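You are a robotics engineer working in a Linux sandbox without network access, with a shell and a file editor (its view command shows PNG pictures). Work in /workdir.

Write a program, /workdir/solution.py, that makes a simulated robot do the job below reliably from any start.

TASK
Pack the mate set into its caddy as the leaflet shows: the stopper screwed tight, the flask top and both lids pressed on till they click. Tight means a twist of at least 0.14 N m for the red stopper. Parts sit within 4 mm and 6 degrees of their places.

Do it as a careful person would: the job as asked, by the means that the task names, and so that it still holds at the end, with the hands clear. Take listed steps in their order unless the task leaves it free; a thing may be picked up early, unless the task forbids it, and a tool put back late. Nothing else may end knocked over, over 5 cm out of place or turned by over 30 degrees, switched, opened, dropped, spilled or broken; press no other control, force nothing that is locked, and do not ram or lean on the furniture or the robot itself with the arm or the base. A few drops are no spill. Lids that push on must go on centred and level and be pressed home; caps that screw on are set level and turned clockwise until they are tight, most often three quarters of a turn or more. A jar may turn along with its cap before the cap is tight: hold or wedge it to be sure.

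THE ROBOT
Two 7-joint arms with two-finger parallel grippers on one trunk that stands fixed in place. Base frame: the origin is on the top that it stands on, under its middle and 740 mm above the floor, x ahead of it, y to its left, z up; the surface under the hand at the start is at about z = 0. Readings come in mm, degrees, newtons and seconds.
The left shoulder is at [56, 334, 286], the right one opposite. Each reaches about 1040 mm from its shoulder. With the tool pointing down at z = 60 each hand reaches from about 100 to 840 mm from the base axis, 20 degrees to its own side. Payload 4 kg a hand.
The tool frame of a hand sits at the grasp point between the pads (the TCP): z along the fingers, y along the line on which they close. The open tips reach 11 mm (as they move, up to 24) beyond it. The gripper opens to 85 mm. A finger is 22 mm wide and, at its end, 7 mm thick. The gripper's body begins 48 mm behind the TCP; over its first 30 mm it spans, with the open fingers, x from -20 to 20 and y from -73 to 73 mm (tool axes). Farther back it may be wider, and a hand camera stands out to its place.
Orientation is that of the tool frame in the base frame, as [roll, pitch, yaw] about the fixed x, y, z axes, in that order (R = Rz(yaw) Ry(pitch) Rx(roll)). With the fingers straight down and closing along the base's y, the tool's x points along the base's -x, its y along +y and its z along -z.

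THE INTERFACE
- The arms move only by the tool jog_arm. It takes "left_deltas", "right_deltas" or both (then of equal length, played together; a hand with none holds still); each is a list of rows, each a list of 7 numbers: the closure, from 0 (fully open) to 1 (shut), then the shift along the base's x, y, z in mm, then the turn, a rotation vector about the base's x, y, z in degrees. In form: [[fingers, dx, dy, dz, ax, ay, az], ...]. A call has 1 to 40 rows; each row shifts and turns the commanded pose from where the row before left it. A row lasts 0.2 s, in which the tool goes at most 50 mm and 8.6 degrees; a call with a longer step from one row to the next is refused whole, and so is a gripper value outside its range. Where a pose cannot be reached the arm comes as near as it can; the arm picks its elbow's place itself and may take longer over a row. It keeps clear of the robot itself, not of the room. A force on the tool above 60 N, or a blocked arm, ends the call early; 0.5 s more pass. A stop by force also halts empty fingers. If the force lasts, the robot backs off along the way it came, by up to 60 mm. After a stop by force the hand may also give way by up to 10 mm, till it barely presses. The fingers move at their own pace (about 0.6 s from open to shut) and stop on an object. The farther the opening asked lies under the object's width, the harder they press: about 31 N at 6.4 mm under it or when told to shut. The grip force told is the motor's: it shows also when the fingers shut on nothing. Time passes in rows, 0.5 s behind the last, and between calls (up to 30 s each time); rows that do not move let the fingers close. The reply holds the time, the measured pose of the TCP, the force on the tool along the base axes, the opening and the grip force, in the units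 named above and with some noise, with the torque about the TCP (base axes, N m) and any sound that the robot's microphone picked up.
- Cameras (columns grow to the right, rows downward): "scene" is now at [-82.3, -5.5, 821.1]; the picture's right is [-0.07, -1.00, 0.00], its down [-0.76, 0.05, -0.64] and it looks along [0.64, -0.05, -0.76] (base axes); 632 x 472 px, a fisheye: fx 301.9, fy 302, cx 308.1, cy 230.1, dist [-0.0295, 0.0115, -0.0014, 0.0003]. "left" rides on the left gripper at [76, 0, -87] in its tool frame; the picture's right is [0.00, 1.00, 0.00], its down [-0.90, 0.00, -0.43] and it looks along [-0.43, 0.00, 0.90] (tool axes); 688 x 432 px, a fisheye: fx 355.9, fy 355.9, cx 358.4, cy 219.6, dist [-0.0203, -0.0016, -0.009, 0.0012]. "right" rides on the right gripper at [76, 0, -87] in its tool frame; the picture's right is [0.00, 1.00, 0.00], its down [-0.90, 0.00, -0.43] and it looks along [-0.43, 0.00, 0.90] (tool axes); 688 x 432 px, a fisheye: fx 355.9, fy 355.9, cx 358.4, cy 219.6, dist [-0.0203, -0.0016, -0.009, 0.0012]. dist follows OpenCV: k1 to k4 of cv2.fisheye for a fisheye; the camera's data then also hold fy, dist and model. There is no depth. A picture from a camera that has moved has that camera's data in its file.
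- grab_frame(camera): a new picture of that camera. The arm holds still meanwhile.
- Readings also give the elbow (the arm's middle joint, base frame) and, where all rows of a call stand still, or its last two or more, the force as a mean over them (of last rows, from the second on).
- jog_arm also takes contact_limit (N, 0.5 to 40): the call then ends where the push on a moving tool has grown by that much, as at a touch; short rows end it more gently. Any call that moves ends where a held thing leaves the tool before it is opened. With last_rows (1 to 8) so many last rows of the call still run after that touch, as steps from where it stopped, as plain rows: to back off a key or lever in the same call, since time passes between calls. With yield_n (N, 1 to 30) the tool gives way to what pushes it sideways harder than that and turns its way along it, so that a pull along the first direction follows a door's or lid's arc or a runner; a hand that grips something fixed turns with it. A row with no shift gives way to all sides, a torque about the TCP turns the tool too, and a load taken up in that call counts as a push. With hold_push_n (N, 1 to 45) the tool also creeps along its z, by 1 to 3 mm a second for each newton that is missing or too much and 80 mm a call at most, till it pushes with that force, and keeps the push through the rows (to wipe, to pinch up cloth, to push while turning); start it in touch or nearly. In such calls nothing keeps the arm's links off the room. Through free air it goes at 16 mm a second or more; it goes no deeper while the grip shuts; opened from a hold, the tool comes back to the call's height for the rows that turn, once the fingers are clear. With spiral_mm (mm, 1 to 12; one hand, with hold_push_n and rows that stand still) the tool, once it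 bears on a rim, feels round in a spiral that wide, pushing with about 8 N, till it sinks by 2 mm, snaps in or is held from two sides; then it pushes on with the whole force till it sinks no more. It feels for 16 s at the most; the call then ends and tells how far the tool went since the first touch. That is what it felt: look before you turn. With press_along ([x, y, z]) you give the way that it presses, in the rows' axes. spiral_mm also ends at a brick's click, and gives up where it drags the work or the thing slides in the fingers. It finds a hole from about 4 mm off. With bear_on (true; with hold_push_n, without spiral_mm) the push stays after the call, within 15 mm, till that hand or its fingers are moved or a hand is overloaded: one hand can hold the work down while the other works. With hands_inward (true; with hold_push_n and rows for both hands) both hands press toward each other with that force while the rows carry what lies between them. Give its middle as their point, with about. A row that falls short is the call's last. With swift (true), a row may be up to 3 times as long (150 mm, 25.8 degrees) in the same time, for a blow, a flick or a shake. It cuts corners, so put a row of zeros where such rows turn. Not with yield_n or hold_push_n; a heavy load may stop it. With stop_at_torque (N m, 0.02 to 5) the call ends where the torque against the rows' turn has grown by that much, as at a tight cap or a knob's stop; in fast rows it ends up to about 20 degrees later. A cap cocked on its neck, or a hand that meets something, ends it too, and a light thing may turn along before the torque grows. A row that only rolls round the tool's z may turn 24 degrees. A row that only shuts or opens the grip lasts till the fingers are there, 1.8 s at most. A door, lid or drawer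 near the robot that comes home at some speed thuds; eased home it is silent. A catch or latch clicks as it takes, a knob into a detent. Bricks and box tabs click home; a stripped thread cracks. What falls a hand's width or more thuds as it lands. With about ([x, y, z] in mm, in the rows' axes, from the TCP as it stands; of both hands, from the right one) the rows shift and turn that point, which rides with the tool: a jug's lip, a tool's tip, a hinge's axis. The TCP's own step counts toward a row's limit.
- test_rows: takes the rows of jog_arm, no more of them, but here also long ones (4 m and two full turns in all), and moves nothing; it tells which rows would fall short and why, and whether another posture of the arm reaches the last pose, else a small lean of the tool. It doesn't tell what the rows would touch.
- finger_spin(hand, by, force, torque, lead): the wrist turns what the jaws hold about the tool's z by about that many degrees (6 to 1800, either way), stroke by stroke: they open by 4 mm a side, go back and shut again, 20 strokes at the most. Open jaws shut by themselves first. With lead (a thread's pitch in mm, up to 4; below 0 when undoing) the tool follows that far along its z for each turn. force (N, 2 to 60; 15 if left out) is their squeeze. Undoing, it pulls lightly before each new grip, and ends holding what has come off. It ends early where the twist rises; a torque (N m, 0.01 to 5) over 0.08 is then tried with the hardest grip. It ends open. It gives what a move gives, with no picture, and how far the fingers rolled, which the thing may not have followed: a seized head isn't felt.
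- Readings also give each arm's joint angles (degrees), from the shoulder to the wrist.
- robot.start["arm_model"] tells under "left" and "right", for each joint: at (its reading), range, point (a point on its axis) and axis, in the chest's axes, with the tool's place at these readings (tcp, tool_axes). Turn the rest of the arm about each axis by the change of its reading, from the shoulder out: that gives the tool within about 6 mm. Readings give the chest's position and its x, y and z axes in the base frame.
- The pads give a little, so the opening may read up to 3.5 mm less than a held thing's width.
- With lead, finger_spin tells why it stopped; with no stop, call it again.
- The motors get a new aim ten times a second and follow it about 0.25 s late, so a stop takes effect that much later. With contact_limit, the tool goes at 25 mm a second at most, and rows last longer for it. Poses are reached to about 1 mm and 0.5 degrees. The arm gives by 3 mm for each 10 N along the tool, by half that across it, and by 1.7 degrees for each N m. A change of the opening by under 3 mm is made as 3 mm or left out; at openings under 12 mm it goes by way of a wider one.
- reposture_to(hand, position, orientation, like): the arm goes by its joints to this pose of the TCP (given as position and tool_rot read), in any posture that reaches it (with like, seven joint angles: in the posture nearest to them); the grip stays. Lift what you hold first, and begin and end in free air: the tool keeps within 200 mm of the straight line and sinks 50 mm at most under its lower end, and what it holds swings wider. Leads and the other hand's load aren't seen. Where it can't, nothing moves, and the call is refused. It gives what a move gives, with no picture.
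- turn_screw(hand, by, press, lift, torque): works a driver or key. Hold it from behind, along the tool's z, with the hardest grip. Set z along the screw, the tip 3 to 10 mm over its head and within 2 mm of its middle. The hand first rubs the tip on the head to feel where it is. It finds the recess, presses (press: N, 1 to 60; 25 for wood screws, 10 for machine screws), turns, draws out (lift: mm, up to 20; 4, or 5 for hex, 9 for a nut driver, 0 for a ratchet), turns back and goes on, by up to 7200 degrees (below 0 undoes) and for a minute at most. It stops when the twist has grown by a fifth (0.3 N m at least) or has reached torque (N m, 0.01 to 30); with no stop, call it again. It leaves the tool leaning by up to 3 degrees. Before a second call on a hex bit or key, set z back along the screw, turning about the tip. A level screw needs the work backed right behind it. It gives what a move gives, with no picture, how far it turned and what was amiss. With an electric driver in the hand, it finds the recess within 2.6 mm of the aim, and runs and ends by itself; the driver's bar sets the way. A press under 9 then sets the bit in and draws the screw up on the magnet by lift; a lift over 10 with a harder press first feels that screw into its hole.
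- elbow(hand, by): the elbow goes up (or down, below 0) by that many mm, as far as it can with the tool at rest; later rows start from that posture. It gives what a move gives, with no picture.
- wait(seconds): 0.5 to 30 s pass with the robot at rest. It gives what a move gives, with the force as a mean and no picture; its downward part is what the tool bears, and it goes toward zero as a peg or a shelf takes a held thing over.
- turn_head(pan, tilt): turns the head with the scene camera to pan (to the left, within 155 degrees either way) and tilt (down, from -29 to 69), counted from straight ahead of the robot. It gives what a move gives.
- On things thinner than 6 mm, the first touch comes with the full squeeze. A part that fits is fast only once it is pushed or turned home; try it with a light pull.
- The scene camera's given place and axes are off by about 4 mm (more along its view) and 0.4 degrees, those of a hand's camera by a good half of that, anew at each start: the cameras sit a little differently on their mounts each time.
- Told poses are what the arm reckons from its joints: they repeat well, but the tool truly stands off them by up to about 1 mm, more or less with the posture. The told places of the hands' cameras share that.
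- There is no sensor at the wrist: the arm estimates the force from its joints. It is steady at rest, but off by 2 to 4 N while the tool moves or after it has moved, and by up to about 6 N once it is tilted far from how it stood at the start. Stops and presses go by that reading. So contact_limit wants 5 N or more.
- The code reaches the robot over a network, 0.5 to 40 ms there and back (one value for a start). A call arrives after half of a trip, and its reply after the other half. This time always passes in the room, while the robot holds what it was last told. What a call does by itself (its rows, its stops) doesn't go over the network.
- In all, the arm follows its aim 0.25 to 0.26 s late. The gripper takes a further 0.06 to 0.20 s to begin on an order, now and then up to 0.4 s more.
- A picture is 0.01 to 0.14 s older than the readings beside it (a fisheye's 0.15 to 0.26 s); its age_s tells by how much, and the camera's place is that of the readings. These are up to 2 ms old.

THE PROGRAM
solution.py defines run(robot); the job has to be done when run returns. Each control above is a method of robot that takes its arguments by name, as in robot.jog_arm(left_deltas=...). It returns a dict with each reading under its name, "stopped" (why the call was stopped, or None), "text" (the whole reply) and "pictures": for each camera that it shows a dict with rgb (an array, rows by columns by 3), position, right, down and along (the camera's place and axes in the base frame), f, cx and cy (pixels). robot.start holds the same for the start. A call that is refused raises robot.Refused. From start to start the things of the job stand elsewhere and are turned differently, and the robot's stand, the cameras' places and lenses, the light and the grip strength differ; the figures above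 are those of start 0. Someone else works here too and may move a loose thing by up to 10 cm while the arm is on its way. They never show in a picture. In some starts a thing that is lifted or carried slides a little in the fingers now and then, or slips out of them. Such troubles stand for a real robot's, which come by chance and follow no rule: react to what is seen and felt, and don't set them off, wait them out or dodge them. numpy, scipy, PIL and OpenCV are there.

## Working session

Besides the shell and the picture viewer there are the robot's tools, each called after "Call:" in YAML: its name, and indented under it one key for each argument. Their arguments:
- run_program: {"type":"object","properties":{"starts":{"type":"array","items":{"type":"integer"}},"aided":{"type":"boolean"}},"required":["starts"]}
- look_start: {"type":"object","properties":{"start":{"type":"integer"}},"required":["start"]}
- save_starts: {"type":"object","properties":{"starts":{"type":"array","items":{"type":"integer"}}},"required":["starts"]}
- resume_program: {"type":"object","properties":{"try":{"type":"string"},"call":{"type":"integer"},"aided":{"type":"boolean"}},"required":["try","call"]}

Start 0 reads:
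clock: 0.0
left_position: [315.6, 726.9, 296.3]
left_tool_rot: [179.9, 0.0, 179.9]
left_wrist_force: [-0.1, -0.2, -0.4]
left_torque: [0.03, -0.01, 0.0]
left_width: 85.1
left_grasp_force: 0.0
left_joint angles: [-48.9, 23.0, 13.0, 79.7, -5.2, 77.8, -118.0]
left_elbow: [165.0, 459.0, 673.0]
right_position: [454.3, -66.5, 287.8]
right_tool_rot: [180.0, 0.0, -179.9]
right_wrist_force: [0.0, 0.0, -0.1]
right_torque: [0.0, 0.0, -0.01]
right_width: 85.1
right_grasp_force: 0.0
right_joint angles: [25.4, 24.4, -12.7, 79.6, 5.4, 76.6, 141.9]
right_elbow: [217.9, -261.1, 670.0]
chest position: [0.2, 0.0, 285.7]
chest axes: [[1.0, 0.0, 0.0], [0.0, 1.0, 0.0], [0.0, 0.0, 1.0]]
head pan, tilt: [-4.0, 49.9]
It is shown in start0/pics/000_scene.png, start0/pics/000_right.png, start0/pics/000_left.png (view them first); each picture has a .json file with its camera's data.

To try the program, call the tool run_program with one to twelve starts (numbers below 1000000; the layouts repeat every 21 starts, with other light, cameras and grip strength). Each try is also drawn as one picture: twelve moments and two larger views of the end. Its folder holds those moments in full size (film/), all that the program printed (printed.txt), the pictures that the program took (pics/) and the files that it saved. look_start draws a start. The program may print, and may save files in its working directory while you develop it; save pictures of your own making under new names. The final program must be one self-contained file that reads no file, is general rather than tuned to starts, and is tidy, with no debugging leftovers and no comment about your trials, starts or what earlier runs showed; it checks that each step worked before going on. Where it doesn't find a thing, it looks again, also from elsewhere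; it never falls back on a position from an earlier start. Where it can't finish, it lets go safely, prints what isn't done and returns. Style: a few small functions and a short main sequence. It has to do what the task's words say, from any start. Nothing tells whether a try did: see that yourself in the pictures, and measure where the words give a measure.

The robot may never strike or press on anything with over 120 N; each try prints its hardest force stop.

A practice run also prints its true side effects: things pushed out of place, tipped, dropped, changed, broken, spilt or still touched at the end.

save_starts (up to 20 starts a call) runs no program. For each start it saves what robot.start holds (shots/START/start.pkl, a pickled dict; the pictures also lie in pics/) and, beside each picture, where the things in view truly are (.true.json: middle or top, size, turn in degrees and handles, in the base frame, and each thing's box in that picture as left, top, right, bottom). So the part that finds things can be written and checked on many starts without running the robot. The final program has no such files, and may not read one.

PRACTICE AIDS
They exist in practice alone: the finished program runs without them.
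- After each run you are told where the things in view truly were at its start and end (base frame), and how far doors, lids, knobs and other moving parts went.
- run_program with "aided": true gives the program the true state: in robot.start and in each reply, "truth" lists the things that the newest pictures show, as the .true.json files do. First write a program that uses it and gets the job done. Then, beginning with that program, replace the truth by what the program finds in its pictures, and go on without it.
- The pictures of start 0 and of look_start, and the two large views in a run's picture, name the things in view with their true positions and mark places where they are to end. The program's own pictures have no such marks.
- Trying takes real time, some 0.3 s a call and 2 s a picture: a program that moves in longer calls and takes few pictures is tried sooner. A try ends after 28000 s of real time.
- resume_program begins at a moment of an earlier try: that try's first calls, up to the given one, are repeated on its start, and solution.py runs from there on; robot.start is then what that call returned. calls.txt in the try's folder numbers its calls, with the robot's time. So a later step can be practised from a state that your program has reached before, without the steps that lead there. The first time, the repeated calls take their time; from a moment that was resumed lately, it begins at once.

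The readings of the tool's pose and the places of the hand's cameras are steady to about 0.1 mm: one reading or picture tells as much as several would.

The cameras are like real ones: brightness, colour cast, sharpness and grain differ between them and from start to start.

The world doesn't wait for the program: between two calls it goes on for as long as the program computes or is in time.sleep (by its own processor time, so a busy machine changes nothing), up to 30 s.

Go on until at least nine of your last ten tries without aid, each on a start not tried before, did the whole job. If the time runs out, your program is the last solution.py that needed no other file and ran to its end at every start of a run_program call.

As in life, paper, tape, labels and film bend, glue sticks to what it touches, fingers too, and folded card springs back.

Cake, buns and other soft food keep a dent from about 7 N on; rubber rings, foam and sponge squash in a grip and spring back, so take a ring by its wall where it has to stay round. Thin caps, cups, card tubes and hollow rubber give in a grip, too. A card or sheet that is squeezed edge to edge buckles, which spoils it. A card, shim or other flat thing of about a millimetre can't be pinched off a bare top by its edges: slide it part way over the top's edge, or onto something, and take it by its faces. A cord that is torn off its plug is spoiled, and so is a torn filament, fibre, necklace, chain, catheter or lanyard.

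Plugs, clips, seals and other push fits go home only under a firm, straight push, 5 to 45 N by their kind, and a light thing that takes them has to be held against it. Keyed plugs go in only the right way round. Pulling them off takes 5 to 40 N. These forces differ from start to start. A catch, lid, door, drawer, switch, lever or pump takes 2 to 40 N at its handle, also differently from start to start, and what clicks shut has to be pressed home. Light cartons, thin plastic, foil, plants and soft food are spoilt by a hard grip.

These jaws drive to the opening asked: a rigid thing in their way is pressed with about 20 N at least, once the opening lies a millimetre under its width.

```bash
cd /workdir; ls -laR . | head -50; cat start0/pics/*.json; nproc; free -g; python3 -V
```

```text
.:
total 16
drwxr-xr-x  4 agent agent 4096 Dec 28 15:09 .
drwxr-xr-x 22 root  root  4096 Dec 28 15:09 ..
drwxr-xr-x  2 agent agent 4096 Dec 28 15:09 pics
drwxr-xr-x  3 agent agent 4096 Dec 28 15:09 start0

./pics:
total 8
drwxr-xr-x 2 agent agent 4096 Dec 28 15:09 .
drwxr-xr-x 4 agent agent 4096 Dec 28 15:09 ..

./start0:
total 12
drwxr-xr-x 3 agent agent 4096 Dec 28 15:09 .
drwxr-xr-x 4 agent agent 4096 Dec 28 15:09 ..
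drwxr-xr-x 2 agent agent 4096 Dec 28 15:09 pics

./start0/pics:
total 1312
drwxr-xr-x 2 agent agent   4096 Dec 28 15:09 .
drwxr-xr-x 3 agent agent   4096 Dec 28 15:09 ..
-rw-r--r-- 1 agent agent    268 Jan  1  1970 000_left.json
-rw-r--r-- 1 agent agent 396315 Jan  1  1970 000_left.png
-rw-r--r-- 1 agent agent    270 Jan  1  1970 000_right.json
-rw-r--r-- 1 agent agent 399836 Jan  1  1970 000_right.png
-rw-r--r-- 1 agent agent    272 Jan  1  1970 000_scene.json
-rw-r--r-- 1 agent agent 522565 Jan  1  1970 000_scene.png
{"position": [239.4, 726.6, 383.2], "right": [0.0009, 1.0, 0.0006], "down": [0.9026, -0.001, 0.4307], "along": [0.4307, 0.0002, -0.9026], "f": 355.9, "cx": 358.4, "cy": 219.6, "fy": 355.9, "dist": [-0.0203, -0.0016, -0.009, 0.0012], "model": "fisheye", "age_s": 0.198}{"position": [377.8, -66.1, 374.2], "right": [-0.0021, 1.0, -0.0005], "down": [0.9026, 0.0021, 0.4304], "along": [0.4304, 0.0004, -0.9026], "f": 355.9, "cx": 358.4, "cy": 219.6, "fy": 355.9, "dist": [-0.0203, -0.0016, -0.009, 0.0012], "model": "fisheye", "age_s": 0.199}{"position": [-82.3, -5.5, 821.1], "right": [-0.0704, -0.9975, 0.0], "down": [-0.7627, 0.0538, -0.6445], "along": [0.6429, -0.0454, -0.7646], "f": 301.9, "cx": 308.1, "cy": 230.1, "fy": 302.0, "dist": [-0.0295, 0.0115, -0.0014, 0.0003], "model": "fisheye", "age_s": 0.205}2
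               total        used        free      shared  buff/cache   available
Mem:               3           0           3           0           0           3
Swap:              0           0           0
Python 3.13.15
```

View /workdir/start0/pics/000_scene.png

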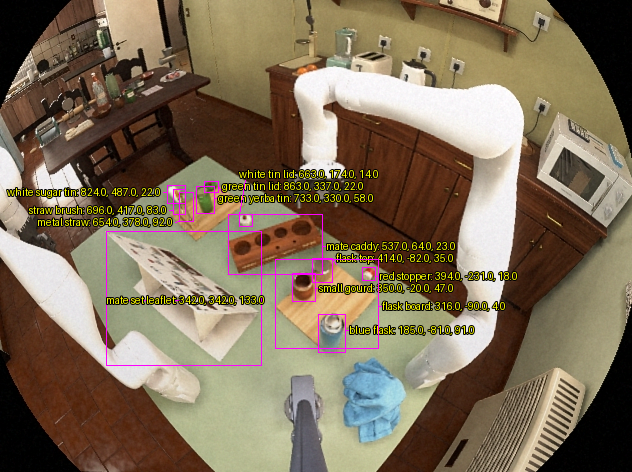

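View /workdir/start0/pics/000_right.png

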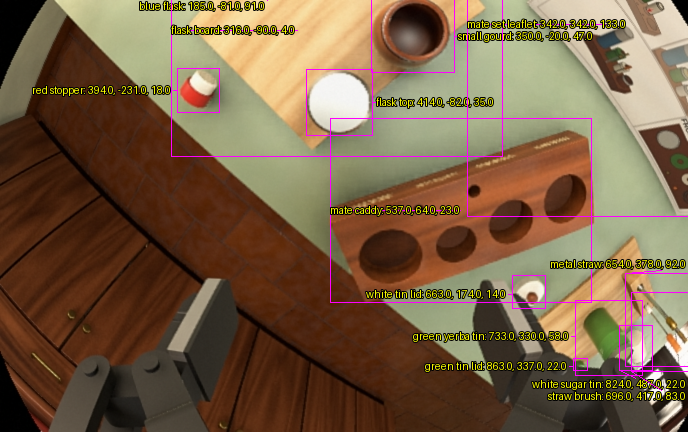

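View /workdir/start0/pics/000_left.png

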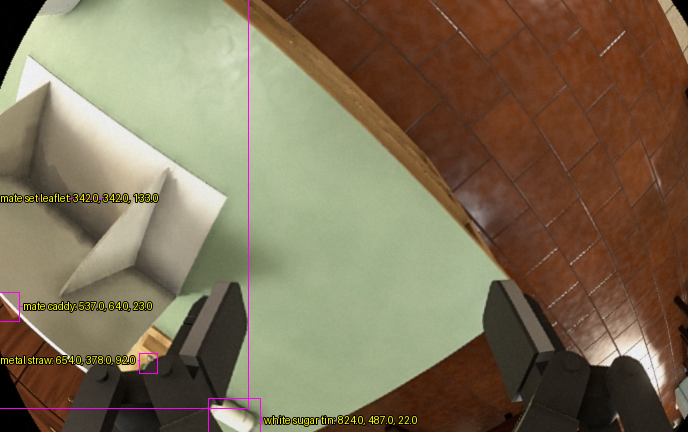

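Call:
save_starts:
  starts: [0,1,2,3,4,5,6,7,8,9,10,11,12,13,14,15,16,17,18,19]

```text
shots/0: start.pkl, pics/000_scene.true.json, pics/000_right.true.json, pics/000_left.true.json
shots/1: start.pkl, pics/000_scene.true.json, pics/000_right.true.json, pics/000_left.true.json
shots/2: start.pkl, pics/000_scene.true.json, pics/000_right.true.json, pics/000_left.true.json
shots/3: start.pkl, pics/000_scene.true.json, pics/000_right.true.json, pics/000_left.true.json
shots/4: start.pkl, pics/000_scene.true.json, pics/000_right.true.json, pics/000_left.true.json
shots/5: start.pkl, pics/000_scene.true.json, pics/000_right.true.json, pics/000_left.true.json
shots/6: start.pkl, pics/000_scene.true.json, pics/000_right.true.json, pics/000_left.true.json
shots/7: start.pkl, pics/000_scene.true.json, pics/000_right.true.json, pics/000_left.true.json
shots/8: start.pkl, pics/000_scene.true.json, pics/000_right.true.json, pics/000_left.true.json
shots/9: start.pkl, pics/000_scene.true.json, pics/000_right.true.json, pics/000_left.true.json
shots/10: start.pkl, pics/000_scene.true.json, pics/000_right.true.json, pics/000_left.true.json
shots/11: start.pkl, pics/000_scene.true.json, pics/000_right.true.json, pics/000_left.true.json
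shots/12: start.pkl, pics/000_scene.true.json, pics/000_right.true.json, pics/000_left.true.json
shots/13: start.pkl, pics/000_scene.true.json, pics/000_right.true.json, pics/000_left.true.json
shots/14: start.pkl, pics/000_scene.true.json, pics/000_right.true.json, pics/000_left.true.json
shots/15: start.pkl, pics/000_scene.true.json, pics/000_right.true.json, pics/000_left.true.json
shots/16: start.pkl, pics/000_scene.true.json, pics/000_right.true.json, pics/000_left.true.json
shots/17: start.pkl, pics/000_scene.true.json, pics/000_right.true.json, pics/000_left.true.json
shots/18: start.pkl, pics/000_scene.true.json, pics/000_right.true.json, pics/000_left.true.json
shots/19: start.pkl, pics/000_scene.true.json, pics/000_right.true.json, pics/000_left.true.json
```

```bash
cd /workdir; ls -R shots | head -40; cat shots/0/pics/*scene.true.json; pip list 2>/dev/null
```

```text
shots:
0
1
10
11
12
13
14
15
16
17
18
19
2
3
4
5
6
7
8
9

shots/0:
pics
start.pkl

shots/0/pics:
000_left.json
000_left.png
000_left.true.json
000_right.json
000_right.png
000_right.true.json
000_scene.json
000_scene.png
000_scene.true.json

shots/1:
pics
start.pkl
{"time_s": 0.0, "things": [{"name": "mate caddy", "centre": [537.0, 64.0, 23.0], "size": [296.0, 110.0, 46.0], "yaw": -70.0, "tilt": 0, "foot_top_z": [0.0, 46.0], "box": [228, 214, 322, 274]}, {"name": "blue flask", "centre": [185.0, -81.0, 91.0], "size": [58.0, 58.0, 165.0], "yaw": -81.0, "tilt": 0, "foot_top_z": [8.0, 173.0], "box": [318, 314, 345, 352]}, {"name": "green yerba tin", "centre": [733.0, 330.0, 58.0], "size": [52.0, 52.0, 100.0], "yaw": 45.0, "tilt": 0, "foot_top_z": [8.0, 108.0], "box": [196, 186, 214, 213]}, {"name": "white sugar tin", "centre": [824.0, 487.0, 22.0], "size": [44.0, 44.0, 85.0], "yaw": -47.0, "tilt":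 90, "foot_top_z": [-3.0, 47.0], "box": [167, 185, 185, 203]}, {"name": "small gourd", "centre": [350.0, -20.0, 47.0], "size": [67.0, 67.0, 78.0], "yaw": -38.0, "tilt": 0, "foot_top_z": [8.0, 86.0], "box": [292, 273, 315, 301]}, {"name": "metal straw", "centre": [654.0, 378.0, 92.0], "size": [12.0, 12.0, 168.0], "yaw": 45.0, "tilt": 0, "foot_top_z": [8.0, 176.0], "box": [179, 192, 193, 221]}, {"name": "straw brush", "centre": [696.0, 417.0, 83.0], "size": [12.0, 12.0, 150.0], "yaw": 45.0, "tilt": 3, "foot_top_z": [8.0, 158.0], "box": [173, 189, 185, 214]}, {"name": "red stopper", "centre": [394.0, -231.0, 18.0], "size": [36.0, 36.0, 29.0], "yaw": 47.0, "tilt": 93, "foot_top_z": [-7.0, 43.0], "box": [362, 267, 375, 280]}, {"name": "flask top", "centre": [414.0, -82.0, 35.0], "size": [58.0, 58.0, 53.0], "yaw": -56.0, "tilt": 0, "foot_top_z": [8.0, 61.0], "box": [312, 258, 332, 282]}, {"name": "green tin lid", "centre": [863.0, 337.0, 22.0], "size": [54.0, 54.0, 28.0], "yaw": 170.0, "tilt": 0, "foot_top_z": [8.0, 36.0], "box": [204, 181, 218, 192]}, {"name": "white tin lid", "centre": [663.0, 174.0, 14.0], "size": [46.0, 46.0, 28.0], "yaw": 131.0, "tilt": 0, "foot_top_z": [0.0, 28.0], "box": [239, 214, 252, 226]}, {"name": "flask board", "centre": [316.0, -90.0, 4.0], "size": [200.0, 240.0, 8.0], "yaw": 42.0, "tilt": 0, "foot_top_z": [0.0, 8.0], "box": [275, 259, 378, 348]}, {"name": "mate set leaflet", "centre": [342.0, 342.0, 133.0], "size": [420.0, 193.0, 265.0], "yaw": 54.0, "tilt": 0, "foot_top_z": [0.0, 265.0], "box": [106, 231, 261, 365]}]}
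```

```bash
cd /workdir; python3 -c "
import pickle,json
s=pickle.load(open('shots/0/start.pkl','rb'))
for k,v in s.items():
    if k=='pictures':
        for c,p in v.items(): print(c,{a:(b if a!='rgb' else b.shape) for a,b in p.items()})
    else: print(k,':',v)
"
python3 -c "
import numpy,scipy,cv2,PIL;print(numpy.__version__,scipy.__version__,cv2.__version__,PIL.__version__)
import pkgutil;print([m.name for m in pkgutil.iter_modules() if 'site-packages' in str(m.module_finder)])"; which gcc cc g++
```

```text
stopped : None
text : clock: 0.0
left_position: [315.6, 726.9, 296.3]
left_tool_rot: [179.9, 0.0, 179.9]
left_wrist_force: [-0.1, -0.2, -0.4]
left_torque: [0.03, -0.01, 0.0]
left_width: 85.1
left_grasp_force: 0.0
left_joint angles: [-48.9, 23.0, 13.0, 79.7, -5.2, 77.8, -118.0]
left_elbow: [165.0, 459.0, 673.0]
right_position: [454.3, -66.5, 287.8]
right_tool_rot: [180.0, 0.0, -179.9]
right_wrist_force: [0.0, 0.0, -0.1]
right_torque: [0.0, 0.0, -0.01]
right_width: 85.1
right_grasp_force: 0.0
right_joint angles: [25.4, 24.4, -12.7, 79.6, 5.4, 76.6, 141.9]
right_elbow: [217.9, -261.1, 670.0]
chest position: [0.2, 0.0, 285.7]
chest axes: [[1.0, 0.0, 0.0], [0.0, 1.0, 0.0], [0.0, 0.0, 1.0]]
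head pan, tilt: [-4.0, 49.9]
clock : 0.0
left_position : [315.6, 726.9, 296.3]
left_tool_rot : [179.9, 0.0, 179.9]
left_wrist_force : [-0.1, -0.2, -0.4]
left_torque : [0.03, -0.01, 0.0]
left_width : 85.1
left_grasp_force : 0.0
left_joint angles : [-48.9, 23.0, 13.0, 79.7, -5.2, 77.8, -118.0]
left_elbow : [165.0, 459.0, 673.0]
right_position : [454.3, -66.5, 287.8]
right_tool_rot : [180.0, 0.0, -179.9]
right_wrist_force : [0.0, 0.0, -0.1]
right_torque : [0.0, 0.0, -0.01]
right_width : 85.1
right_grasp_force : 0.0
right_joint angles : [25.4, 24.4, -12.7, 79.6, 5.4, 76.6, 141.9]
right_elbow : [217.9, -261.1, 670.0]
chest position : [0.2, 0.0, 285.7]
chest axes : [[1.0, 0.0, 0.0], [0.0, 1.0, 0.0], [0.0, 0.0, 1.0]]
head pan, tilt : [-4.0, 49.9]
scene {'position': array([-82.3,  -5.5, 821.1]), 'right': array([-0.0704, -0.9975,  0.    ]), 'down': array([-0.7627,  0.0538, -0.6445]), 'along': array([ 0.6429, -0.0454, -0.7646]), 'f': 301.9, 'cx': 308.1, 'cy': 230.1, 'fy': 302.0, 'dist': array([-0.0295,  0.0115, -0.0014,  0.0003]), 'model': 'fisheye', 'age_s': 0.205, 'rgb': (472, 632, 3)}
right {'position': array([377.8, -66.1, 374.2]), 'right': array([-2.1e-03,  1.0e+00, -5.0e-04]), 'down': array([0.9026, 0.0021, 0.4304]), 'along': array([ 4.304e-01,  4.000e-04, -9.026e-01]), 'f': 355.9, 'cx': 358.4, 'cy': 219.6, 'fy': 355.9, 'dist': array([-0.0203, -0.0016, -0.009 ,  0.0012]), 'model': 'fisheye', 'age_s': 0.199, 'rgb': (432, 688, 3)}
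left {'position': array([239.4, 726.6, 383.2]), 'right': array([9.e-04, 1.e+00, 6.e-04]), 'down': array([ 0.9026, -0.001 ,  0.4307]), 'along': array([ 4.307e-01,  2.000e-04, -9.026e-01]), 'f': 355.9, 'cx': 358.4, 'cy': 219.6, 'fy': 355.9, 'dist': array([-0.0203, -0.0016, -0.009 ,  0.0012]), 'model': 'fisheye', 'age_s': 0.198, 'rgb': (432, 688, 3)}
arm_model : {'left': {'at': [-48.86, 23.03, 13.02, 79.7, -5.17, 77.79, -117.96], 'range': [[-175.0, 175.0], [-126.0, 126.0], [-175.0, 175.0], [2.0, 145.0], [-175.0, 175.0], [-117.0, 117.0], [-175.0, 175.0]], 'point': [[60.0, 330.0, -128.3], [56.0, 333.5, 0.0], [105.3, 399.7, 193.7], [165.0, 458.6, 386.7], [266.3, 635.4, 342.3], [315.1, 726.7, 320.0], [315.4, 726.8, 152.5]], 'axis': [[0.0, 0.0, -1.0], [-0.7531, 0.6579, 0.0], [0.2574, 0.2946, 0.9203], [-0.8701, 0.4849, 0.0881], [0.4595, 0.8629, -0.2104], [-0.8826, 0.4701, 0.0], [0.0005, 0.001, -1.0]], 'slides': [False, False, False, False, False, False, False], 'tcp': [315.5, 726.9, 10.5], 'tool_axes': [[-1.0, 0.0013, -0.0005], [0.0013, 1.0, 0.001], [0.0005, 0.001, -1.0]]}, 'right': {'at': [25.38, 24.4, -12.72, 79.58, 5.36, 76.6, 141.86], 'range': [[-175.0, 175.0], [-126.0, 126.0], [-175.0, 175.0], [2.0, 145.0], [-175.0, 175.0], [-117.0, 117.0], [-175.0, 175.0]], 'point': [[60.0, -330.0, -128.3], [62.3, -334.9, 0.0], [143.6, -303.4, 191.6], [218.3, -261.0, 383.8], [373.7, -130.5, 336.1], [454.5, -66.5, 311.6], [454.5, -66.4, 144.1]], 'axis': [[0.0, 0.0, 1.0], [-0.4286, 0.9035, 0.0], [-0.3733, -0.1771, -0.9107], [-0.5993, 0.7954, 0.091], [-0.7641, -0.6021, 0.2316], [-0.619, 0.7854, 0.0], [-0.0002, -0.0001, 1.0]], 'slides': [False, False, False, False, False, False, False], 'tcp': [454.5, -66.4, 2.1], 'tool_axes': [[-1.0, -0.0018, -0.0002], [-0.0019, 1.0, 0.0001], [0.0002, 0.0001,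 -1.0]]}}
2.3.5 1.16.1 4.12.0 12.3.0
['OpenGL', 'PIL', 'absl', 'etils', 'fsspec', 'glfw', 'importlib_resources', 'mujoco', 'numpy', 'scipy', 'typing_extensions', 'zipp']which: no gcc in (/usr/local/sbin:/usr/local/bin:/usr/sbin:/usr/bin:/sbin:/bin)
which: no cc in (/usr/local/sbin:/usr/local/bin:/usr/sbin:/usr/bin:/sbin:/bin)
which: no g++ in (/usr/local/sbin:/usr/local/bin:/usr/sbin:/usr/bin:/sbin:/bin)
```

```bash
cd /workdir; python3 -c "
import json,pickle
for i in range(20):
    s=pickle.load(open(f'shots/{i}/start.pkl','rb'))
    print('---',i,s['left_position'],s['right_position'],s.get('head pan, tilt'),s['chest position'])
    T={}
    for c in ['scene','left','right']:
        for t in json.load(open(f'shots/{i}/pics/000_{c}.true.json'))['things']: T[t['name']]=t
    for n,t in T.items(): print('  ',n,[int(x) for x in t['centre']],[int(x) for x in t['size']],int(t['yaw']),t['tilt'], {k:v for k,v in t.items() if k not in ('name','centre','size','yaw','tilt','box','foot_top_z')} or '')
"
```

```text
--- 0 [315.6, 726.9, 296.3] [454.3, -66.5, 287.8] [-4.0, 49.9] [0.2, 0.0, 285.7]
   mate caddy [537, 64, 23] [296, 110, 46] -70 0 
   blue flask [185, -81, 91] [58, 58, 165] -81 0 
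   green yerba tin [733, 330, 58] [52, 52, 100] 45 0 
   white sugar tin [824, 487, 22] [44, 44, 85] -47 90 
   small gourd [350, -20, 47] [67, 67, 78] -38 0 
   metal straw [654, 378, 92] [12, 12, 168] 45 0 
   straw brush [696, 417, 83] [12, 12, 150] 45 3 
   red stopper [394, -231, 18] [36, 36, 29] 47 93 
   flask top [414, -82, 35] [58, 58, 53] -56 0 
   green tin lid [863, 337, 22] [54, 54, 28] 170 0 
   white tin lid [663, 174, 14] [46, 46, 28] 131 0 
   flask board [316, -90, 4] [200, 240, 8] 42 0 
   mate set leaflet [342, 342, 133] [420, 193, 265] 54 0 
--- 1 [539.1, 69.3, 305.8] [436.8, -438.8, 321.6] [-29.6, 62.5] [0.1, 0.1, 285.7]
   mate caddy [538, -187, 23] [296, 110, 46] -49 0 
   blue flask [298, -574, 29] [58, 58, 165] -82 90 
   green yerba tin [506, 31, 58] [52, 52, 100] 174 0 
   white sugar tin [503, 148, 51] [44, 44, 85] -95 0 
   small gourd [482, -429, 47] [67, 67, 78] 38 0 
   metal straw [445, 91, 92] [12, 12, 168] 87 0 
   straw brush [451, 148, 83] [12, 12, 150] 86 3 
   red stopper [667, -559, 18] [36, 36, 29] -69 20 
   flask top [559, -539, 35] [58, 58, 53] -147 0 
   green tin lid [654, 202, 19] [54, 54, 28] -10 12 
   white tin lid [599, 29, 22] [46, 46, 28] -30 0 
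   tin board [531, 116, 19] [200, 240, 38] 87 0 
   flask board [527, -508, 4] [200, 240, 8] 94 0 
   mate set leaflet [263, -223, 133] [420, 193, 265] 88 0 Traceback (most recent call last):
  File "<string>", line 9, in <module>
    for n,t in T.items(): print('  ',n,[int(x) for x in t['centre']],[int(x) for x in t['size']],int(t['yaw']),t['tilt'], {k:v for k,v in t.items() if k not in ('name','centre','size','yaw','tilt','box','foot_top_z')} or '')
                                                                                      ~^^^^^^^^
KeyError: 'size'
```

```bash
cd /workdir; cat > truthtab.py <<'E'
import json,pickle,sys
for i in map(int,sys.argv[1:]):
    s=pickle.load(open(f'shots/{i}/start.pkl','rb'))
    T={}
    for c in ['left','right','scene']:
        for t in json.load(open(f'shots/{i}/pics/000_{c}.true.json'))['things']: T[t['name']]=t
    print('---',i,s.get('head pan, tilt'))
    o=[]
    for n,t in sorted(T.items()):
        if 'size' in t: o.append(f"{n}:{','.join(str(int(x)) for x in t['centre'])}" + (f" y{int(t['yaw'])}" if t['size'][0]>100 else '') + (f" T{t['tilt']}" if t['tilt']>4 else ''))
        else: o.append(str(t))
    print(' | '.join(o))
E
python3 truthtab.py $(seq 2 19); python3 -c "
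import json,collections
S=collections.defaultdict(set)
for i in range(20):
    for t in json.load(open(f'shots/{i}/pics/000_scene.true.json'))['things']: S[t['name']].add(tuple(t.get('size',[])))
print(dict(S))"
```

```text
--- 2 [7.5, 61.8]
blue flask:812,180,91 | flask top:952,285,31 T10 | green tin lid:241,271,22 | green yerba tin:287,183,58 | mate caddy:520,239,23 y-40 | mate set leaflet:413,-86,133 y171 | metal straw:259,105,92 | red stopper:741,252,23 | small gourd:652,74,31 T98 | straw brush:202,113,83 | tin board:237,192,19 y175 | white sugar tin:76,186,22 T90 | white tin lid:323,267,22
--- 3 [2.0, 42.6]
blue flask:617,-435,91 | flask board:530,-490,4 y90 | flask top:663,-576,31 T10 | green tin lid:632,222,19 T12 | green yerba tin:425,-68,50 | mate caddy:594,-208,23 y-103 | mate set leaflet:248,-215,133 y89 | metal straw:445,80,92 | red stopper:568,-538,23 | {'name': 'sky-blue t-shirt', 'centre': [384.0, -773.0, 32.0], 'corners': [[435.0, -672.0, 4.0], [267.0, -820.0, 8.0], [340.0, -872.0, 2.0], [484.0, -702.0, 4.0]], 'top_z': 111.0, 'own_corners': [[380.0, -694.0, 1.0], [388.0, -766.0, 1.0], [286.0, -822.0, 1.0], [461.0, -718.0, 1.0]], 'lies_open': 0.2, 'neck': [362.0, -857.0, 5.0], 'box': [531, 312, 547, 340]} | small gourd:393,-416,44 T16 | straw brush:448,137,83 | tin board:530,110,19 y90 | white sugar tin:516,283,22 T90 | white tin lid:509,41,22
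--- 4 [-6.7, 50.5]
blue flask:357,-374,91 | flask board:427,-287,4 y84 | flask top:473,-378,35 | green tin lid:562,402,19 T11 | green yerba tin:401,239,58 | mate caddy:436,-15,23 y30 | metal straw:341,306,92 | red stopper:543,-280,23 | small gourd:339,-223,47 | straw brush:353,362,83 | tin board:430,321,19 y80 | white sugar tin:402,356,51 | white tin lid:498,198,20 T17
--- 5 [10.4, 66.5]
blue flask:758,-276,91 | flask board:670,-270,4 y153 | flask top:714,-145,33 T14 | green tin lid:385,179,18 T10 | green yerba tin:261,170,58 | mate caddy:433,-37,23 y-148 | mate set leaflet:268,-256,133 y136 | metal straw:190,87,92 | red stopper:696,-236,23 | small gourd:555,-303,47 | straw brush:149,127,83 | tin board:225,170,19 y138 | white sugar tin:-25,141,22 T90 | white tin lid:228,26,20 T17
--- 6 [-1.9, 56.6]
blue flask:685,-704,29 T90 | flask board:530,-490,4 y90 | flask top:664,-434,32 T12 | green tin lid:646,226,20 T13 | green yerba tin:456,-48,50 | mate caddy:615,-215,23 y-110 | mate set leaflet:257,-215,133 y93 | metal straw:464,90,92 | red stopper:490,-451,23 | small gourd:390,-494,43 T14 | straw brush:469,147,83 | tin board:550,117,19 y88 | white sugar tin:523,194,51 | white tin lid:599,96,22
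--- 7 [3.3, 60.8]
blue flask:655,-376,91 | flask board:650,-255,4 y135 | flask top:755,-277,35 | green tin lid:105,196,22 | green yerba tin:415,104,50 | mate caddy:509,-72,23 y-115 | mate set leaflet:226,-210,133 y140 | metal straw:176,94,92 | red stopper:591,-253,23 | small gourd:530,-333,43 T14 | straw brush:143,141,83 | tin board:225,170,19 y128 | white sugar tin:215,185,51 | white tin lid:320,205,22
--- 8 [15.9, 53.2]
blue flask:455,-23,91 | flask board:547,9,4 y87 | flask top:541,-90,35 | green tin lid:661,723,14 | green yerba tin:455,531,58 | mate caddy:552,258,23 y178 | mate set leaflet:246,383,133 y87 | metal straw:429,582,92 | red stopper:555,86,23 | {'name': 'sky-blue t-shirt', 'centre': [384.0, -273.0, 32.0], 'corners': [[435.0, -172.0, 4.0], [267.0, -320.0, 8.0], [340.0, -372.0, 2.0], [484.0, -202.0, 4.0]], 'top_z': 111.0, 'own_corners': [[380.0, -194.0, 1.0], [388.0, -266.0, 1.0], [286.0, -322.0, 1.0], [461.0, -218.0, 1.0]], 'lies_open': 0.2, 'neck': [362.0, -357.0, 5.0], 'box': [408, 259, 473, 332]} | small gourd:456,73,47 | straw brush:431,639,83 | tin board:514,612,19 y90 | white sugar tin:491,775,22 T90 | white tin lid:602,530,22
--- 9 [7.2, 61.4]
blue flask:932,230,91 | flask top:752,300,31 T10 | green tin lid:136,102,21 T18 | green yerba tin:334,140,58 | mate caddy:543,200,23 y-152 | mate set leaflet:484,-104,133 y-168 | metal straw:270,95,92 | red stopper:846,265,23 | small gourd:772,203,47 | straw brush:213,98,83 | tin board:240,180,19 y-180 | white sugar tin:188,279,51 | white tin lid:309,220,22
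--- 10 [34.2, 60.5]
blue flask:922,-41,29 T90 | flask top:775,319,31 T11 | green tin lid:139,252,22 | green yerba tin:417,259,50 | mate caddy:606,193,23 y-91 | mate set leaflet:458,-104,133 y169 | metal straw:265,116,92 | red stopper:869,152,23 | small gourd:749,98,47 | straw brush:207,118,83 | tin board:234,201,19 y-179 | white sugar tin:145,93,51 | white tin lid:405,82,14
--- 11 [-12.7, 41.4]
blue flask:204,-40,91 | flask board:311,-85,4 y45 | flask top:472,-117,31 T10 | green tin lid:793,394,22 | green yerba tin:677,315,58 | mate caddy:548,147,23 y-72 | mate set leaflet:336,327,133 y44 | metal straw:654,378,92 | red stopper:425,-22,17 T72 | small gourd:317,23,47 | straw brush:696,417,83 | tin board:735,339,19 y45 | white sugar tin:799,521,22 T90 | white tin lid:786,246,22
--- 12 [-17.9, 63.6]
blue flask:624,-242,91 | flask board:671,-185,4 y138 | flask top:727,-87,35 | green tin lid:369,260,20 T14 | green yerba tin:275,197,58 | mate caddy:503,98,23 y-71 | mate set leaflet:262,-194,133 y131 | metal straw:187,159,92 | red stopper:631,-21,18 T93 | small gourd:531,-212,47 | straw brush:149,201,83 | tin board:226,240,19 y135 | white sugar tin:296,339,51 | white tin lid:211,82,19 T12
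--- 13 [2.7, 63.4]
blue flask:253,-96,91 | flask board:311,-85,4 y45 | flask top:411,-148,35 | green tin lid:855,355,22 | green yerba tin:597,341,58 | mate caddy:563,74,23 y-46 | mate set leaflet:413,416,133 y51 | metal straw:654,379,92 | red stopper:351,-59,23 | small gourd:293,62,47 | straw brush:696,417,83 | white sugar tin:757,322,51 | white tin lid:747,205,22
--- 14 [4.5, 31.3]
blue flask:399,-94,91 | flask board:495,8,4 y95 | flask top:497,-65,35 | green tin lid:626,718,20 T15 | green yerba tin:436,432,50 | mate caddy:534,291,23 y180 | mate set leaflet:253,354,133 y90 | metal straw:445,580,92 | red stopper:601,-50,23 | {'name': 'sky-blue t-shirt', 'centre': [384.0, -273.0, 32.0], 'corners': [[435.0, -172.0, 4.0], [267.0, -320.0, 8.0], [340.0, -372.0, 2.0], [484.0, -202.0, 4.0]], 'top_z': 111.0, 'own_corners': [[380.0, -194.0, 1.0], [388.0, -266.0, 1.0], [286.0, -322.0, 1.0], [461.0, -218.0, 1.0]], 'lies_open': 0.2, 'neck': [362.0, -357.0, 5.0], 'box': [369, 356, 448, 428]} | small gourd:447,90,47 | straw brush:448,637,83 | tin board:530,610,19 y90 | white sugar tin:428,698,51 | white tin lid:583,515,22
--- 15 [14.6, 63.7]
blue flask:212,-320,29 T90 | flask board:426,-297,4 y88 | flask top:557,-386,31 T10 | green tin lid:557,415,18 T9 | green yerba tin:434,296,58 | mate caddy:444,-36,23 y-157 | mate set leaflet:163,-12,133 y90 | metal straw:331,297,92 | red stopper:281,-214,17 T72 | small gourd:396,-346,47 | straw brush:332,354,83 | tin board:415,330,19 y92 | white sugar tin:602,274,22 T90 | white tin lid:515,274,22
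--- 16 [21.2, 39.4]
blue flask:194,-95,91 | flask board:318,-107,4 y63 | flask top:238,18,33 T14 | green tin lid:817,313,22 | green yerba tin:643,241,50 | mate caddy:496,80,23 y-41 | mate set leaflet:402,402,133 y47 | metal straw:675,384,92 | red stopper:418,-127,23 | small gourd:359,-50,47 | straw brush:720,419,83 | white sugar tin:722,504,43 | white tin lid:737,205,22
--- 17 [11.3, 60.2]
blue flask:920,143,91 | flask top:948,52,31 T9 | green tin lid:137,140,22 | green yerba tin:315,160,58 | mate caddy:495,185,23 y-106 | mate set leaflet:540,-99,133 y-180 | metal straw:258,108,92 | red stopper:778,284,23 | small gourd:758,198,47 | straw brush:201,117,83 | tin board:237,196,19 y174 | white sugar tin:341,47,43 | white tin lid:296,270,22
--- 18 [13.6, 46.3]
blue flask:316,32,91 | flask board:317,-72,4 y39 | flask top:333,-102,35 | green tin lid:883,352,20 T13 | green yerba tin:614,335,58 | mate caddy:572,124,23 y49 | mate set leaflet:405,385,133 y52 | metal straw:654,378,92 | red stopper:410,-203,18 T93 | small gourd:428,-61,47 | straw brush:696,417,83 | tin board:735,339,19 y45 | white sugar tin:792,392,51 | white tin lid:779,257,22
--- 19 [26.1, 39.3]
blue flask:868,-53,29 T90 | flask top:766,286,35 | green tin lid:166,287,20 T15 | green yerba tin:379,279,50 | mate caddy:533,193,23 y72 | mate set leaflet:477,-106,133 y176 | metal straw:266,80,92 | red stopper:917,340,18 T93 | small gourd:718,75,43 T13 | straw brush:209,79,83 | tin board:231,163,19 y-176 | white sugar tin:158,144,51 | white tin lid:254,232,22
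{'mate caddy': {(296.0, 110.0, 46.0)}, 'blue flask': {(58.0, 58.0, 165.0)}, 'green yerba tin': {(52.0, 52.0, 100.0)}, 'white sugar tin': {(44.0, 44.0, 85.0)}, 'small gourd': {(67.0, 67.0, 78.0)}, 'metal straw': {(12.0, 12.0, 168.0)}, 'straw brush': {(12.0, 12.0, 150.0)}, 'red stopper': {(36.0, 36.0, 29.0)}, 'flask top': {(58.0, 58.0, 53.0)}, 'green tin lid': {(54.0, 54.0, 28.0)}, 'white tin lid': {(46.0, 46.0, 28.0)}, 'flask board': {(200.0, 240.0, 8.0)}, 'mate set leaflet': {(420.0, 193.0, 265.0)}, 'tin board': {(200.0, 240.0, 38.0)}, 'sky-blue t-shirt': {()}}
```

```bash
cd /workdir; mkdir -p v; python3 -c "
from PIL import Image
ids=[1,2,3,4,5,6]
W=Image.new('RGB',(632*3,472*2))
for k,i in enumerate(ids): W.paste(Image.open(f'shots/{i}/pics/000_scene.png'),(632*(k%3),472*(k//3)))
W.save('v/a.png')"
```

```text
(no output)
```

View /workdir/v/a.png

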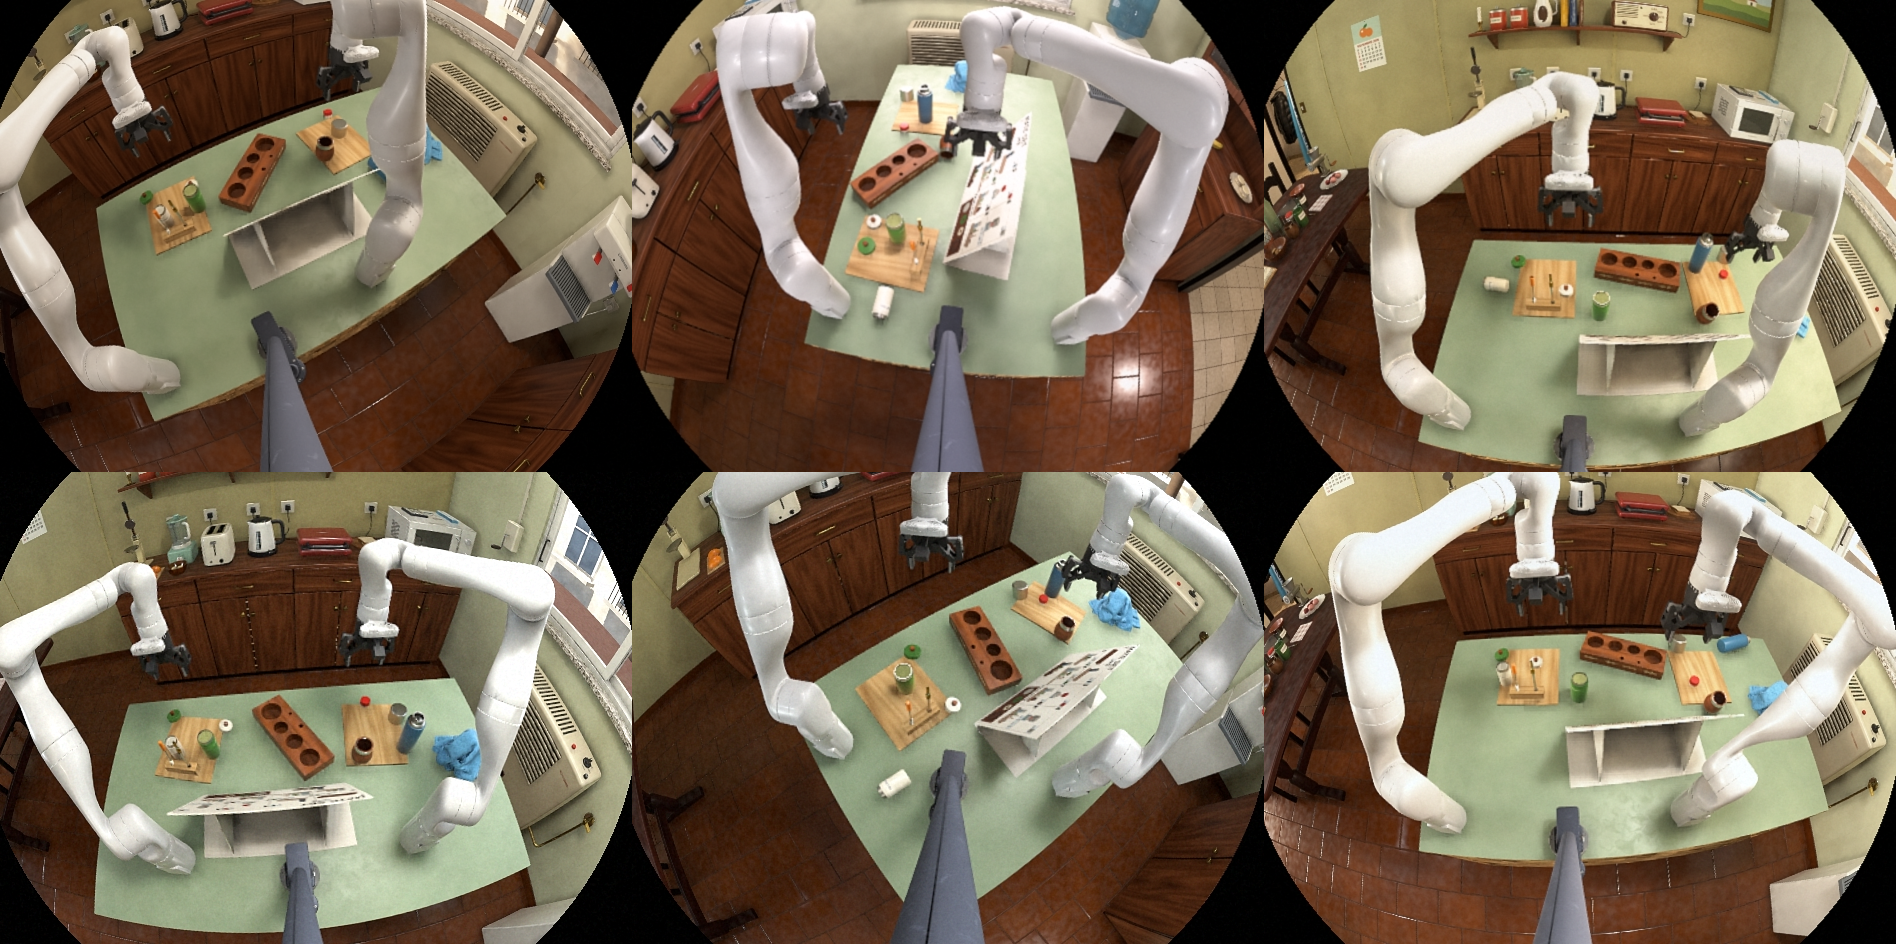

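```bash
cd /workdir; cat > base0.py <<'E'
import numpy as np, cv2, pickle
from scipy.spatial.transform import Rotation as Rot
CAM_P=np.array([76.,0,-87]); CAM_R=np.array([[0,1,0],[-.9026,0,-.4305],[-.4305,0,.9026]]).T
class Arm:
    def __init__(s,robot,side):
        s.r=robot; s.side=side; s.last=robot.start
    @property
    def p(s): return np.array(s.last[s.side+'_position'])
    @property
    def R(s): return Rot.from_euler('xyz',s.last[s.side+'_tool_rot'],degrees=True).as_matrix()
    def go(s,p,R=None,g=0,step=40,**kw):
        d=np.array(p,float)-s.p
        a=Rot.from_matrix((s.R if R is None else R)@s.R.T).as_rotvec(degrees=True)
        n=int(max(1,np.ceil(np.linalg.norm(d)/step),np.ceil(np.linalg.norm(a)/8)))
        rows=[[g,*(d/n),*(a/n)]]*n
        for i in range(0,n,40):
            s.last=s.r.jog_arm(**{s.side+'_deltas':[[float(x) for x in r] for r in rows[i:i+40]]},**kw)
            if s.last['stopped']: print('STOP',s.last['stopped']); break
        return s.last
def down(yaw): return Rot.from_euler('xyz',[180,0,yaw],degrees=True).as_matrix()
def look_pose(eye,target,dn):
    z=np.array(target,float)-eye; z/=np.linalg.norm(z)
    y=np.array(dn,float); y-=z*(y@z); y/=np.linalg.norm(y)
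    C=np.c_[np.cross(y,z),y,z]
    R=C@CAM_R.T
    return np.array(eye)-R@CAM_P,R
E
cat base0.py > solution.py; cat >> solution.py <<'E'
def run(robot):
    a=Arm(robot,'right')
    c=np.array([342,342,150.]); n=np.array([np.cos(np.radians(-36)),np.sin(np.radians(-36)),0]); t=np.array([-n[1],n[0],0])
    a.go([520,100,330])
    for off,dist,h in [(0,270,130),(-110,190,130),(0,190,130),(110,190,130)]:
        p,R=look_pose(c+n*dist+t*off+[0,0,h],c+t*off,[0,0,1])
        r=a.go(p,R); print(r['text']); print(r.keys())
        r=robot.grab_frame(camera='right'); print(r['text'], r.keys())
E
```

```text
(no output)
```

Call:
run_program:
  starts: [0]
  aided: true

```text
start 0: the program ran to its end; ended at 8 s after 9 calls; force stops 0; side effects: none; picture: runs/002_start0/film.png
truly, at the start (base frame, mm): mate caddy middle [537.0, 64.0, 23.0], turned -70.0 degrees; blue flask middle [185.0, -81.0, 91.0], turned -81.0 degrees; green yerba tin middle [733.0, 330.0, 58.0], turned 45.0 degrees; white sugar tin middle [824.0, 487.0, 22.0], turned -47.0 degrees; small gourd middle [350.0, -20.0, 47.0], turned -38.0 degrees; metal straw middle [654.0, 378.0, 92.0], turned 45.0 degrees; straw brush middle [696.0, 417.0, 83.0], turned 45.0 degrees; red stopper middle [394.0, -231.0, 18.0], turned 47.0 degrees; flask top middle [414.0, -82.0, 35.0], turned -56.0 degrees; green tin lid middle [863.0, 337.0, 22.0], turned 170.0 degrees; white tin lid middle [663.0, 174.0, 14.0], turned 131.0 degrees; flask board middle [316.0, -90.0, 4.0], turned 42.0 degrees; mate set leaflet middle [342.0, 342.0, 133.0], turned 54.0 degrees
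truly, at the end (base frame, mm): mate caddy middle [537.0, 64.0, 23.0], turned -70.0 degrees; blue flask middle [185.0, -81.0, 91.0], turned -81.0 degrees; green yerba tin middle [733.0, 330.0, 58.0], turned 45.0 degrees; white sugar tin middle [824.0, 487.0, 22.0], turned -47.0 degrees; small gourd middle [350.0, -20.0, 47.0], turned -38.0 degrees; metal straw middle [654.0, 378.0, 92.0], turned 45.0 degrees; straw brush middle [696.0, 417.0, 83.0], turned 45.0 degrees; red stopper middle [394.0, -231.0, 18.0], turned 47.0 degrees; flask top middle [414.0, -82.0, 35.0], turned -56.0 degrees; green tin lid middle [863.0, 337.0, 22.0], turned 170.0 degrees; white tin lid middle [663.0, 174.0, 14.0], turned 131.0 degrees; mate set leaflet middle [342.0, 342.0, 133.0], turned 54.0 degrees; tin board middle [735.0, 339.0, 19.0], turned 45.0 degrees; flask board middle [316.0, -90.0, 4.0], turned 42.0 degrees
oint angles: [24.2, 77.4, -129.1, 46.8, 93.5, 106.7, 175.3]
right_elbow: [439.9, -176.0, 383.0]
right hand out of reach, approached as far as the arm can: row 1 (row 1: joint 7 at its end (1 is at the shoulder); short by 17.0 mm and 8.0 degrees)
right joints allow a turn about the tool's z of: [350.0, 0.0]
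chest position: [0.2, 0.0, 285.7]
chest axes: [[1.0, 0.0, 0.0], [0.0, 1.0, 0.0], [0.0, 0.0, 1.0]]
head pan, tilt: [-4.0, 49.9]
dict_keys(['stopped', 'text', 'clock', 'left_position', 'left_tool_rot', 'left_wrist_force', 'left_torque', 'left_width', 'left_grasp_force', 'left_joint angles', 'left_elbow', 'right_position', 'right_tool_rot', 'right_wrist_force', 'right_torque', 'right_width', 'right_grasp_force', 'right_joint angles', 'right_elbow', 'right hand out of reach, approached as far as the arm can', "right joints allow a turn about the tool's z of", 'chest position', 'chest axes', 'head pan, tilt', 'truth', 'pictures'])
taken dict_keys(['stopped', 'text', 'taken', 'truth', 'pictures'])
clock: 7.6
left_position: [315.6, 726.9, 296.2]
left_tool_rot: [179.9, 0.0, 179.9]
left_wrist_force: [-0.2, -0.3, 0.0]
left_torque: [0.05, -0.01, 0.0]
left_width: 85.1
left_grasp_force: 0.2
left_joint angles: [-48.8, 23.0, 13.0, 79.7, -5.2, 77.8, -118.0]
left_elbow: [165.1, 458.9, 673.2]
right_position: [491.6, 176.4, 293.1]
right_tool_rot: [165.1, 19.4, -111.0]
right_wrist_force: [1.8, 0.8, 0.1]
right_torque: [-0.21, 0.17, 0.34]
right_width: 85.1
right_grasp_force: 0.2
right_joint angles: [24.2, 77.4, -129.1, 46.8, 93.5, 106.7, 175.3]
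right_elbow: [440.1, -175.9, 381.9]
right hand out of reach, approached as far as the arm can: row 1 (row 1: joint 7 at its end (1 is at the shoulder); short by 24.0 mm and 8.0 degrees)
right joints allow a turn about the tool's z of: [350.0, 0.0]
chest position: [0.2, 0.0, 285.7]
chest axes: [[1.0, 0.0, 0.0], [0.0, 1.0, 0.0], [0.0, 0.0, 1.0]]
head pan, tilt: [-4.0, 49.9]
dict_keys(['stopped', 'text', 'clock', 'left_position', 'left_tool_rot', 'left_wrist_force', 'left_torque', 'left_width', 'left_grasp_force', 'left_joint angles', 'left_elbow', 'right_position', 'right_tool_rot', 'right_wrist_force', 'right_torque', 'right_width', 'right_grasp_force', 'right_joint angles', 'right_elbow', 'right hand out of reach, approached as far as the arm can', "right joints allow a turn about the tool's z of", 'chest position', 'chest axes', 'head pan, tilt', 'truth', 'pictures'])
taken dict_keys(['stopped', 'text', 'taken', 'truth', 'pictures'])
```

```bash
cd /workdir; ls runs runs/002_start0 runs/002_start0/*/; cat runs/002_start0/calls.txt | cut -c1-200; head -24 runs/002_start0/printed.txt | cut -c1-200
```

```text
runs:
002_start0

runs/002_start0:
calls.txt
film
film.png
pics
printed.txt
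solution.py

runs/002_start0/film/:
00_0s.png
01_0s.png
02_0s.png
03_5s.png
04_5s.png
05_5s.png
06_5s.png
07_5s.png
08_5s.png
09_8s.png
10_8s.png
11_8s.png

runs/002_start0/pics/:
000_left.json
000_left.png
000_right.json
000_right.png
000_scene.json
000_scene.png
004_right.json
004_right.png
006_right.json
006_right.png
008_right.json
008_right.png
010_right.json
010_right.png
1 1.8 s jog_arm
2 5.2 s jog_arm
3 5.2 s grab_frame
4 6.1 s jog_arm
5 6.1 s grab_frame
6 6.8 s jog_arm
7 6.8 s grab_frame
8 7.6 s jog_arm
9 7.6 s grab_frame
clock: 5.2
left_position: [315.6, 726.9, 296.2]
left_tool_rot: [179.9, 0.0, 179.9]
left_wrist_force: [-0.1, -0.3, -0.2]
left_torque: [0.05, 0.0, 0.0]
left_width: 85.1
left_grasp_force: 0.0
left_joint angles: [-48.9, 23.0, 13.0, 79.7, -5.2, 77.8, -118.0]
left_elbow: [165.1, 458.9, 673.2]
right_position: [494.2, 175.8, 293.4]
right_tool_rot: [164.7, 19.0, -112.0]
right_wrist_force: [2.4, 2.6, 0.4]
right_torque: [-0.41, 0.25, 0.32]
right_width: 85.1
right_grasp_force: 0.0
right_joint angles: [21.9, 74.0, -118.3, 45.7, 83.0, 101.5, 175.6]
right_elbow: [439.1, -193.1, 406.8]
right hand out of reach, approached as far as the arm can: row 10 (row 10: joint 7 at its end (1 is at the shoulder); short by 3.0 mm and 3.0 degrees)
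right joints allow a turn about the tool's z of: [360.0, 0.0]
chest position: [0.2, 0.0, 285.7]
chest axes: [[1.0, 0.0, 0.0], [0.0, 1.0, 0.0], [0.0, 0.0, 1.0]]
head pan, tilt: [-4.0, 49.9]
dict_keys(['stopped', 'text', 'clock', 'left_position', 'left_tool_rot', 'left_wrist_force', 'left_torque', 'left_width', 'left_grasp_force', 'left_joint angles', 'left_elbow', 'right_position', 'righ
taken dict_keys(['stopped', 'text', 'taken', 'truth', 'pictures'])
```

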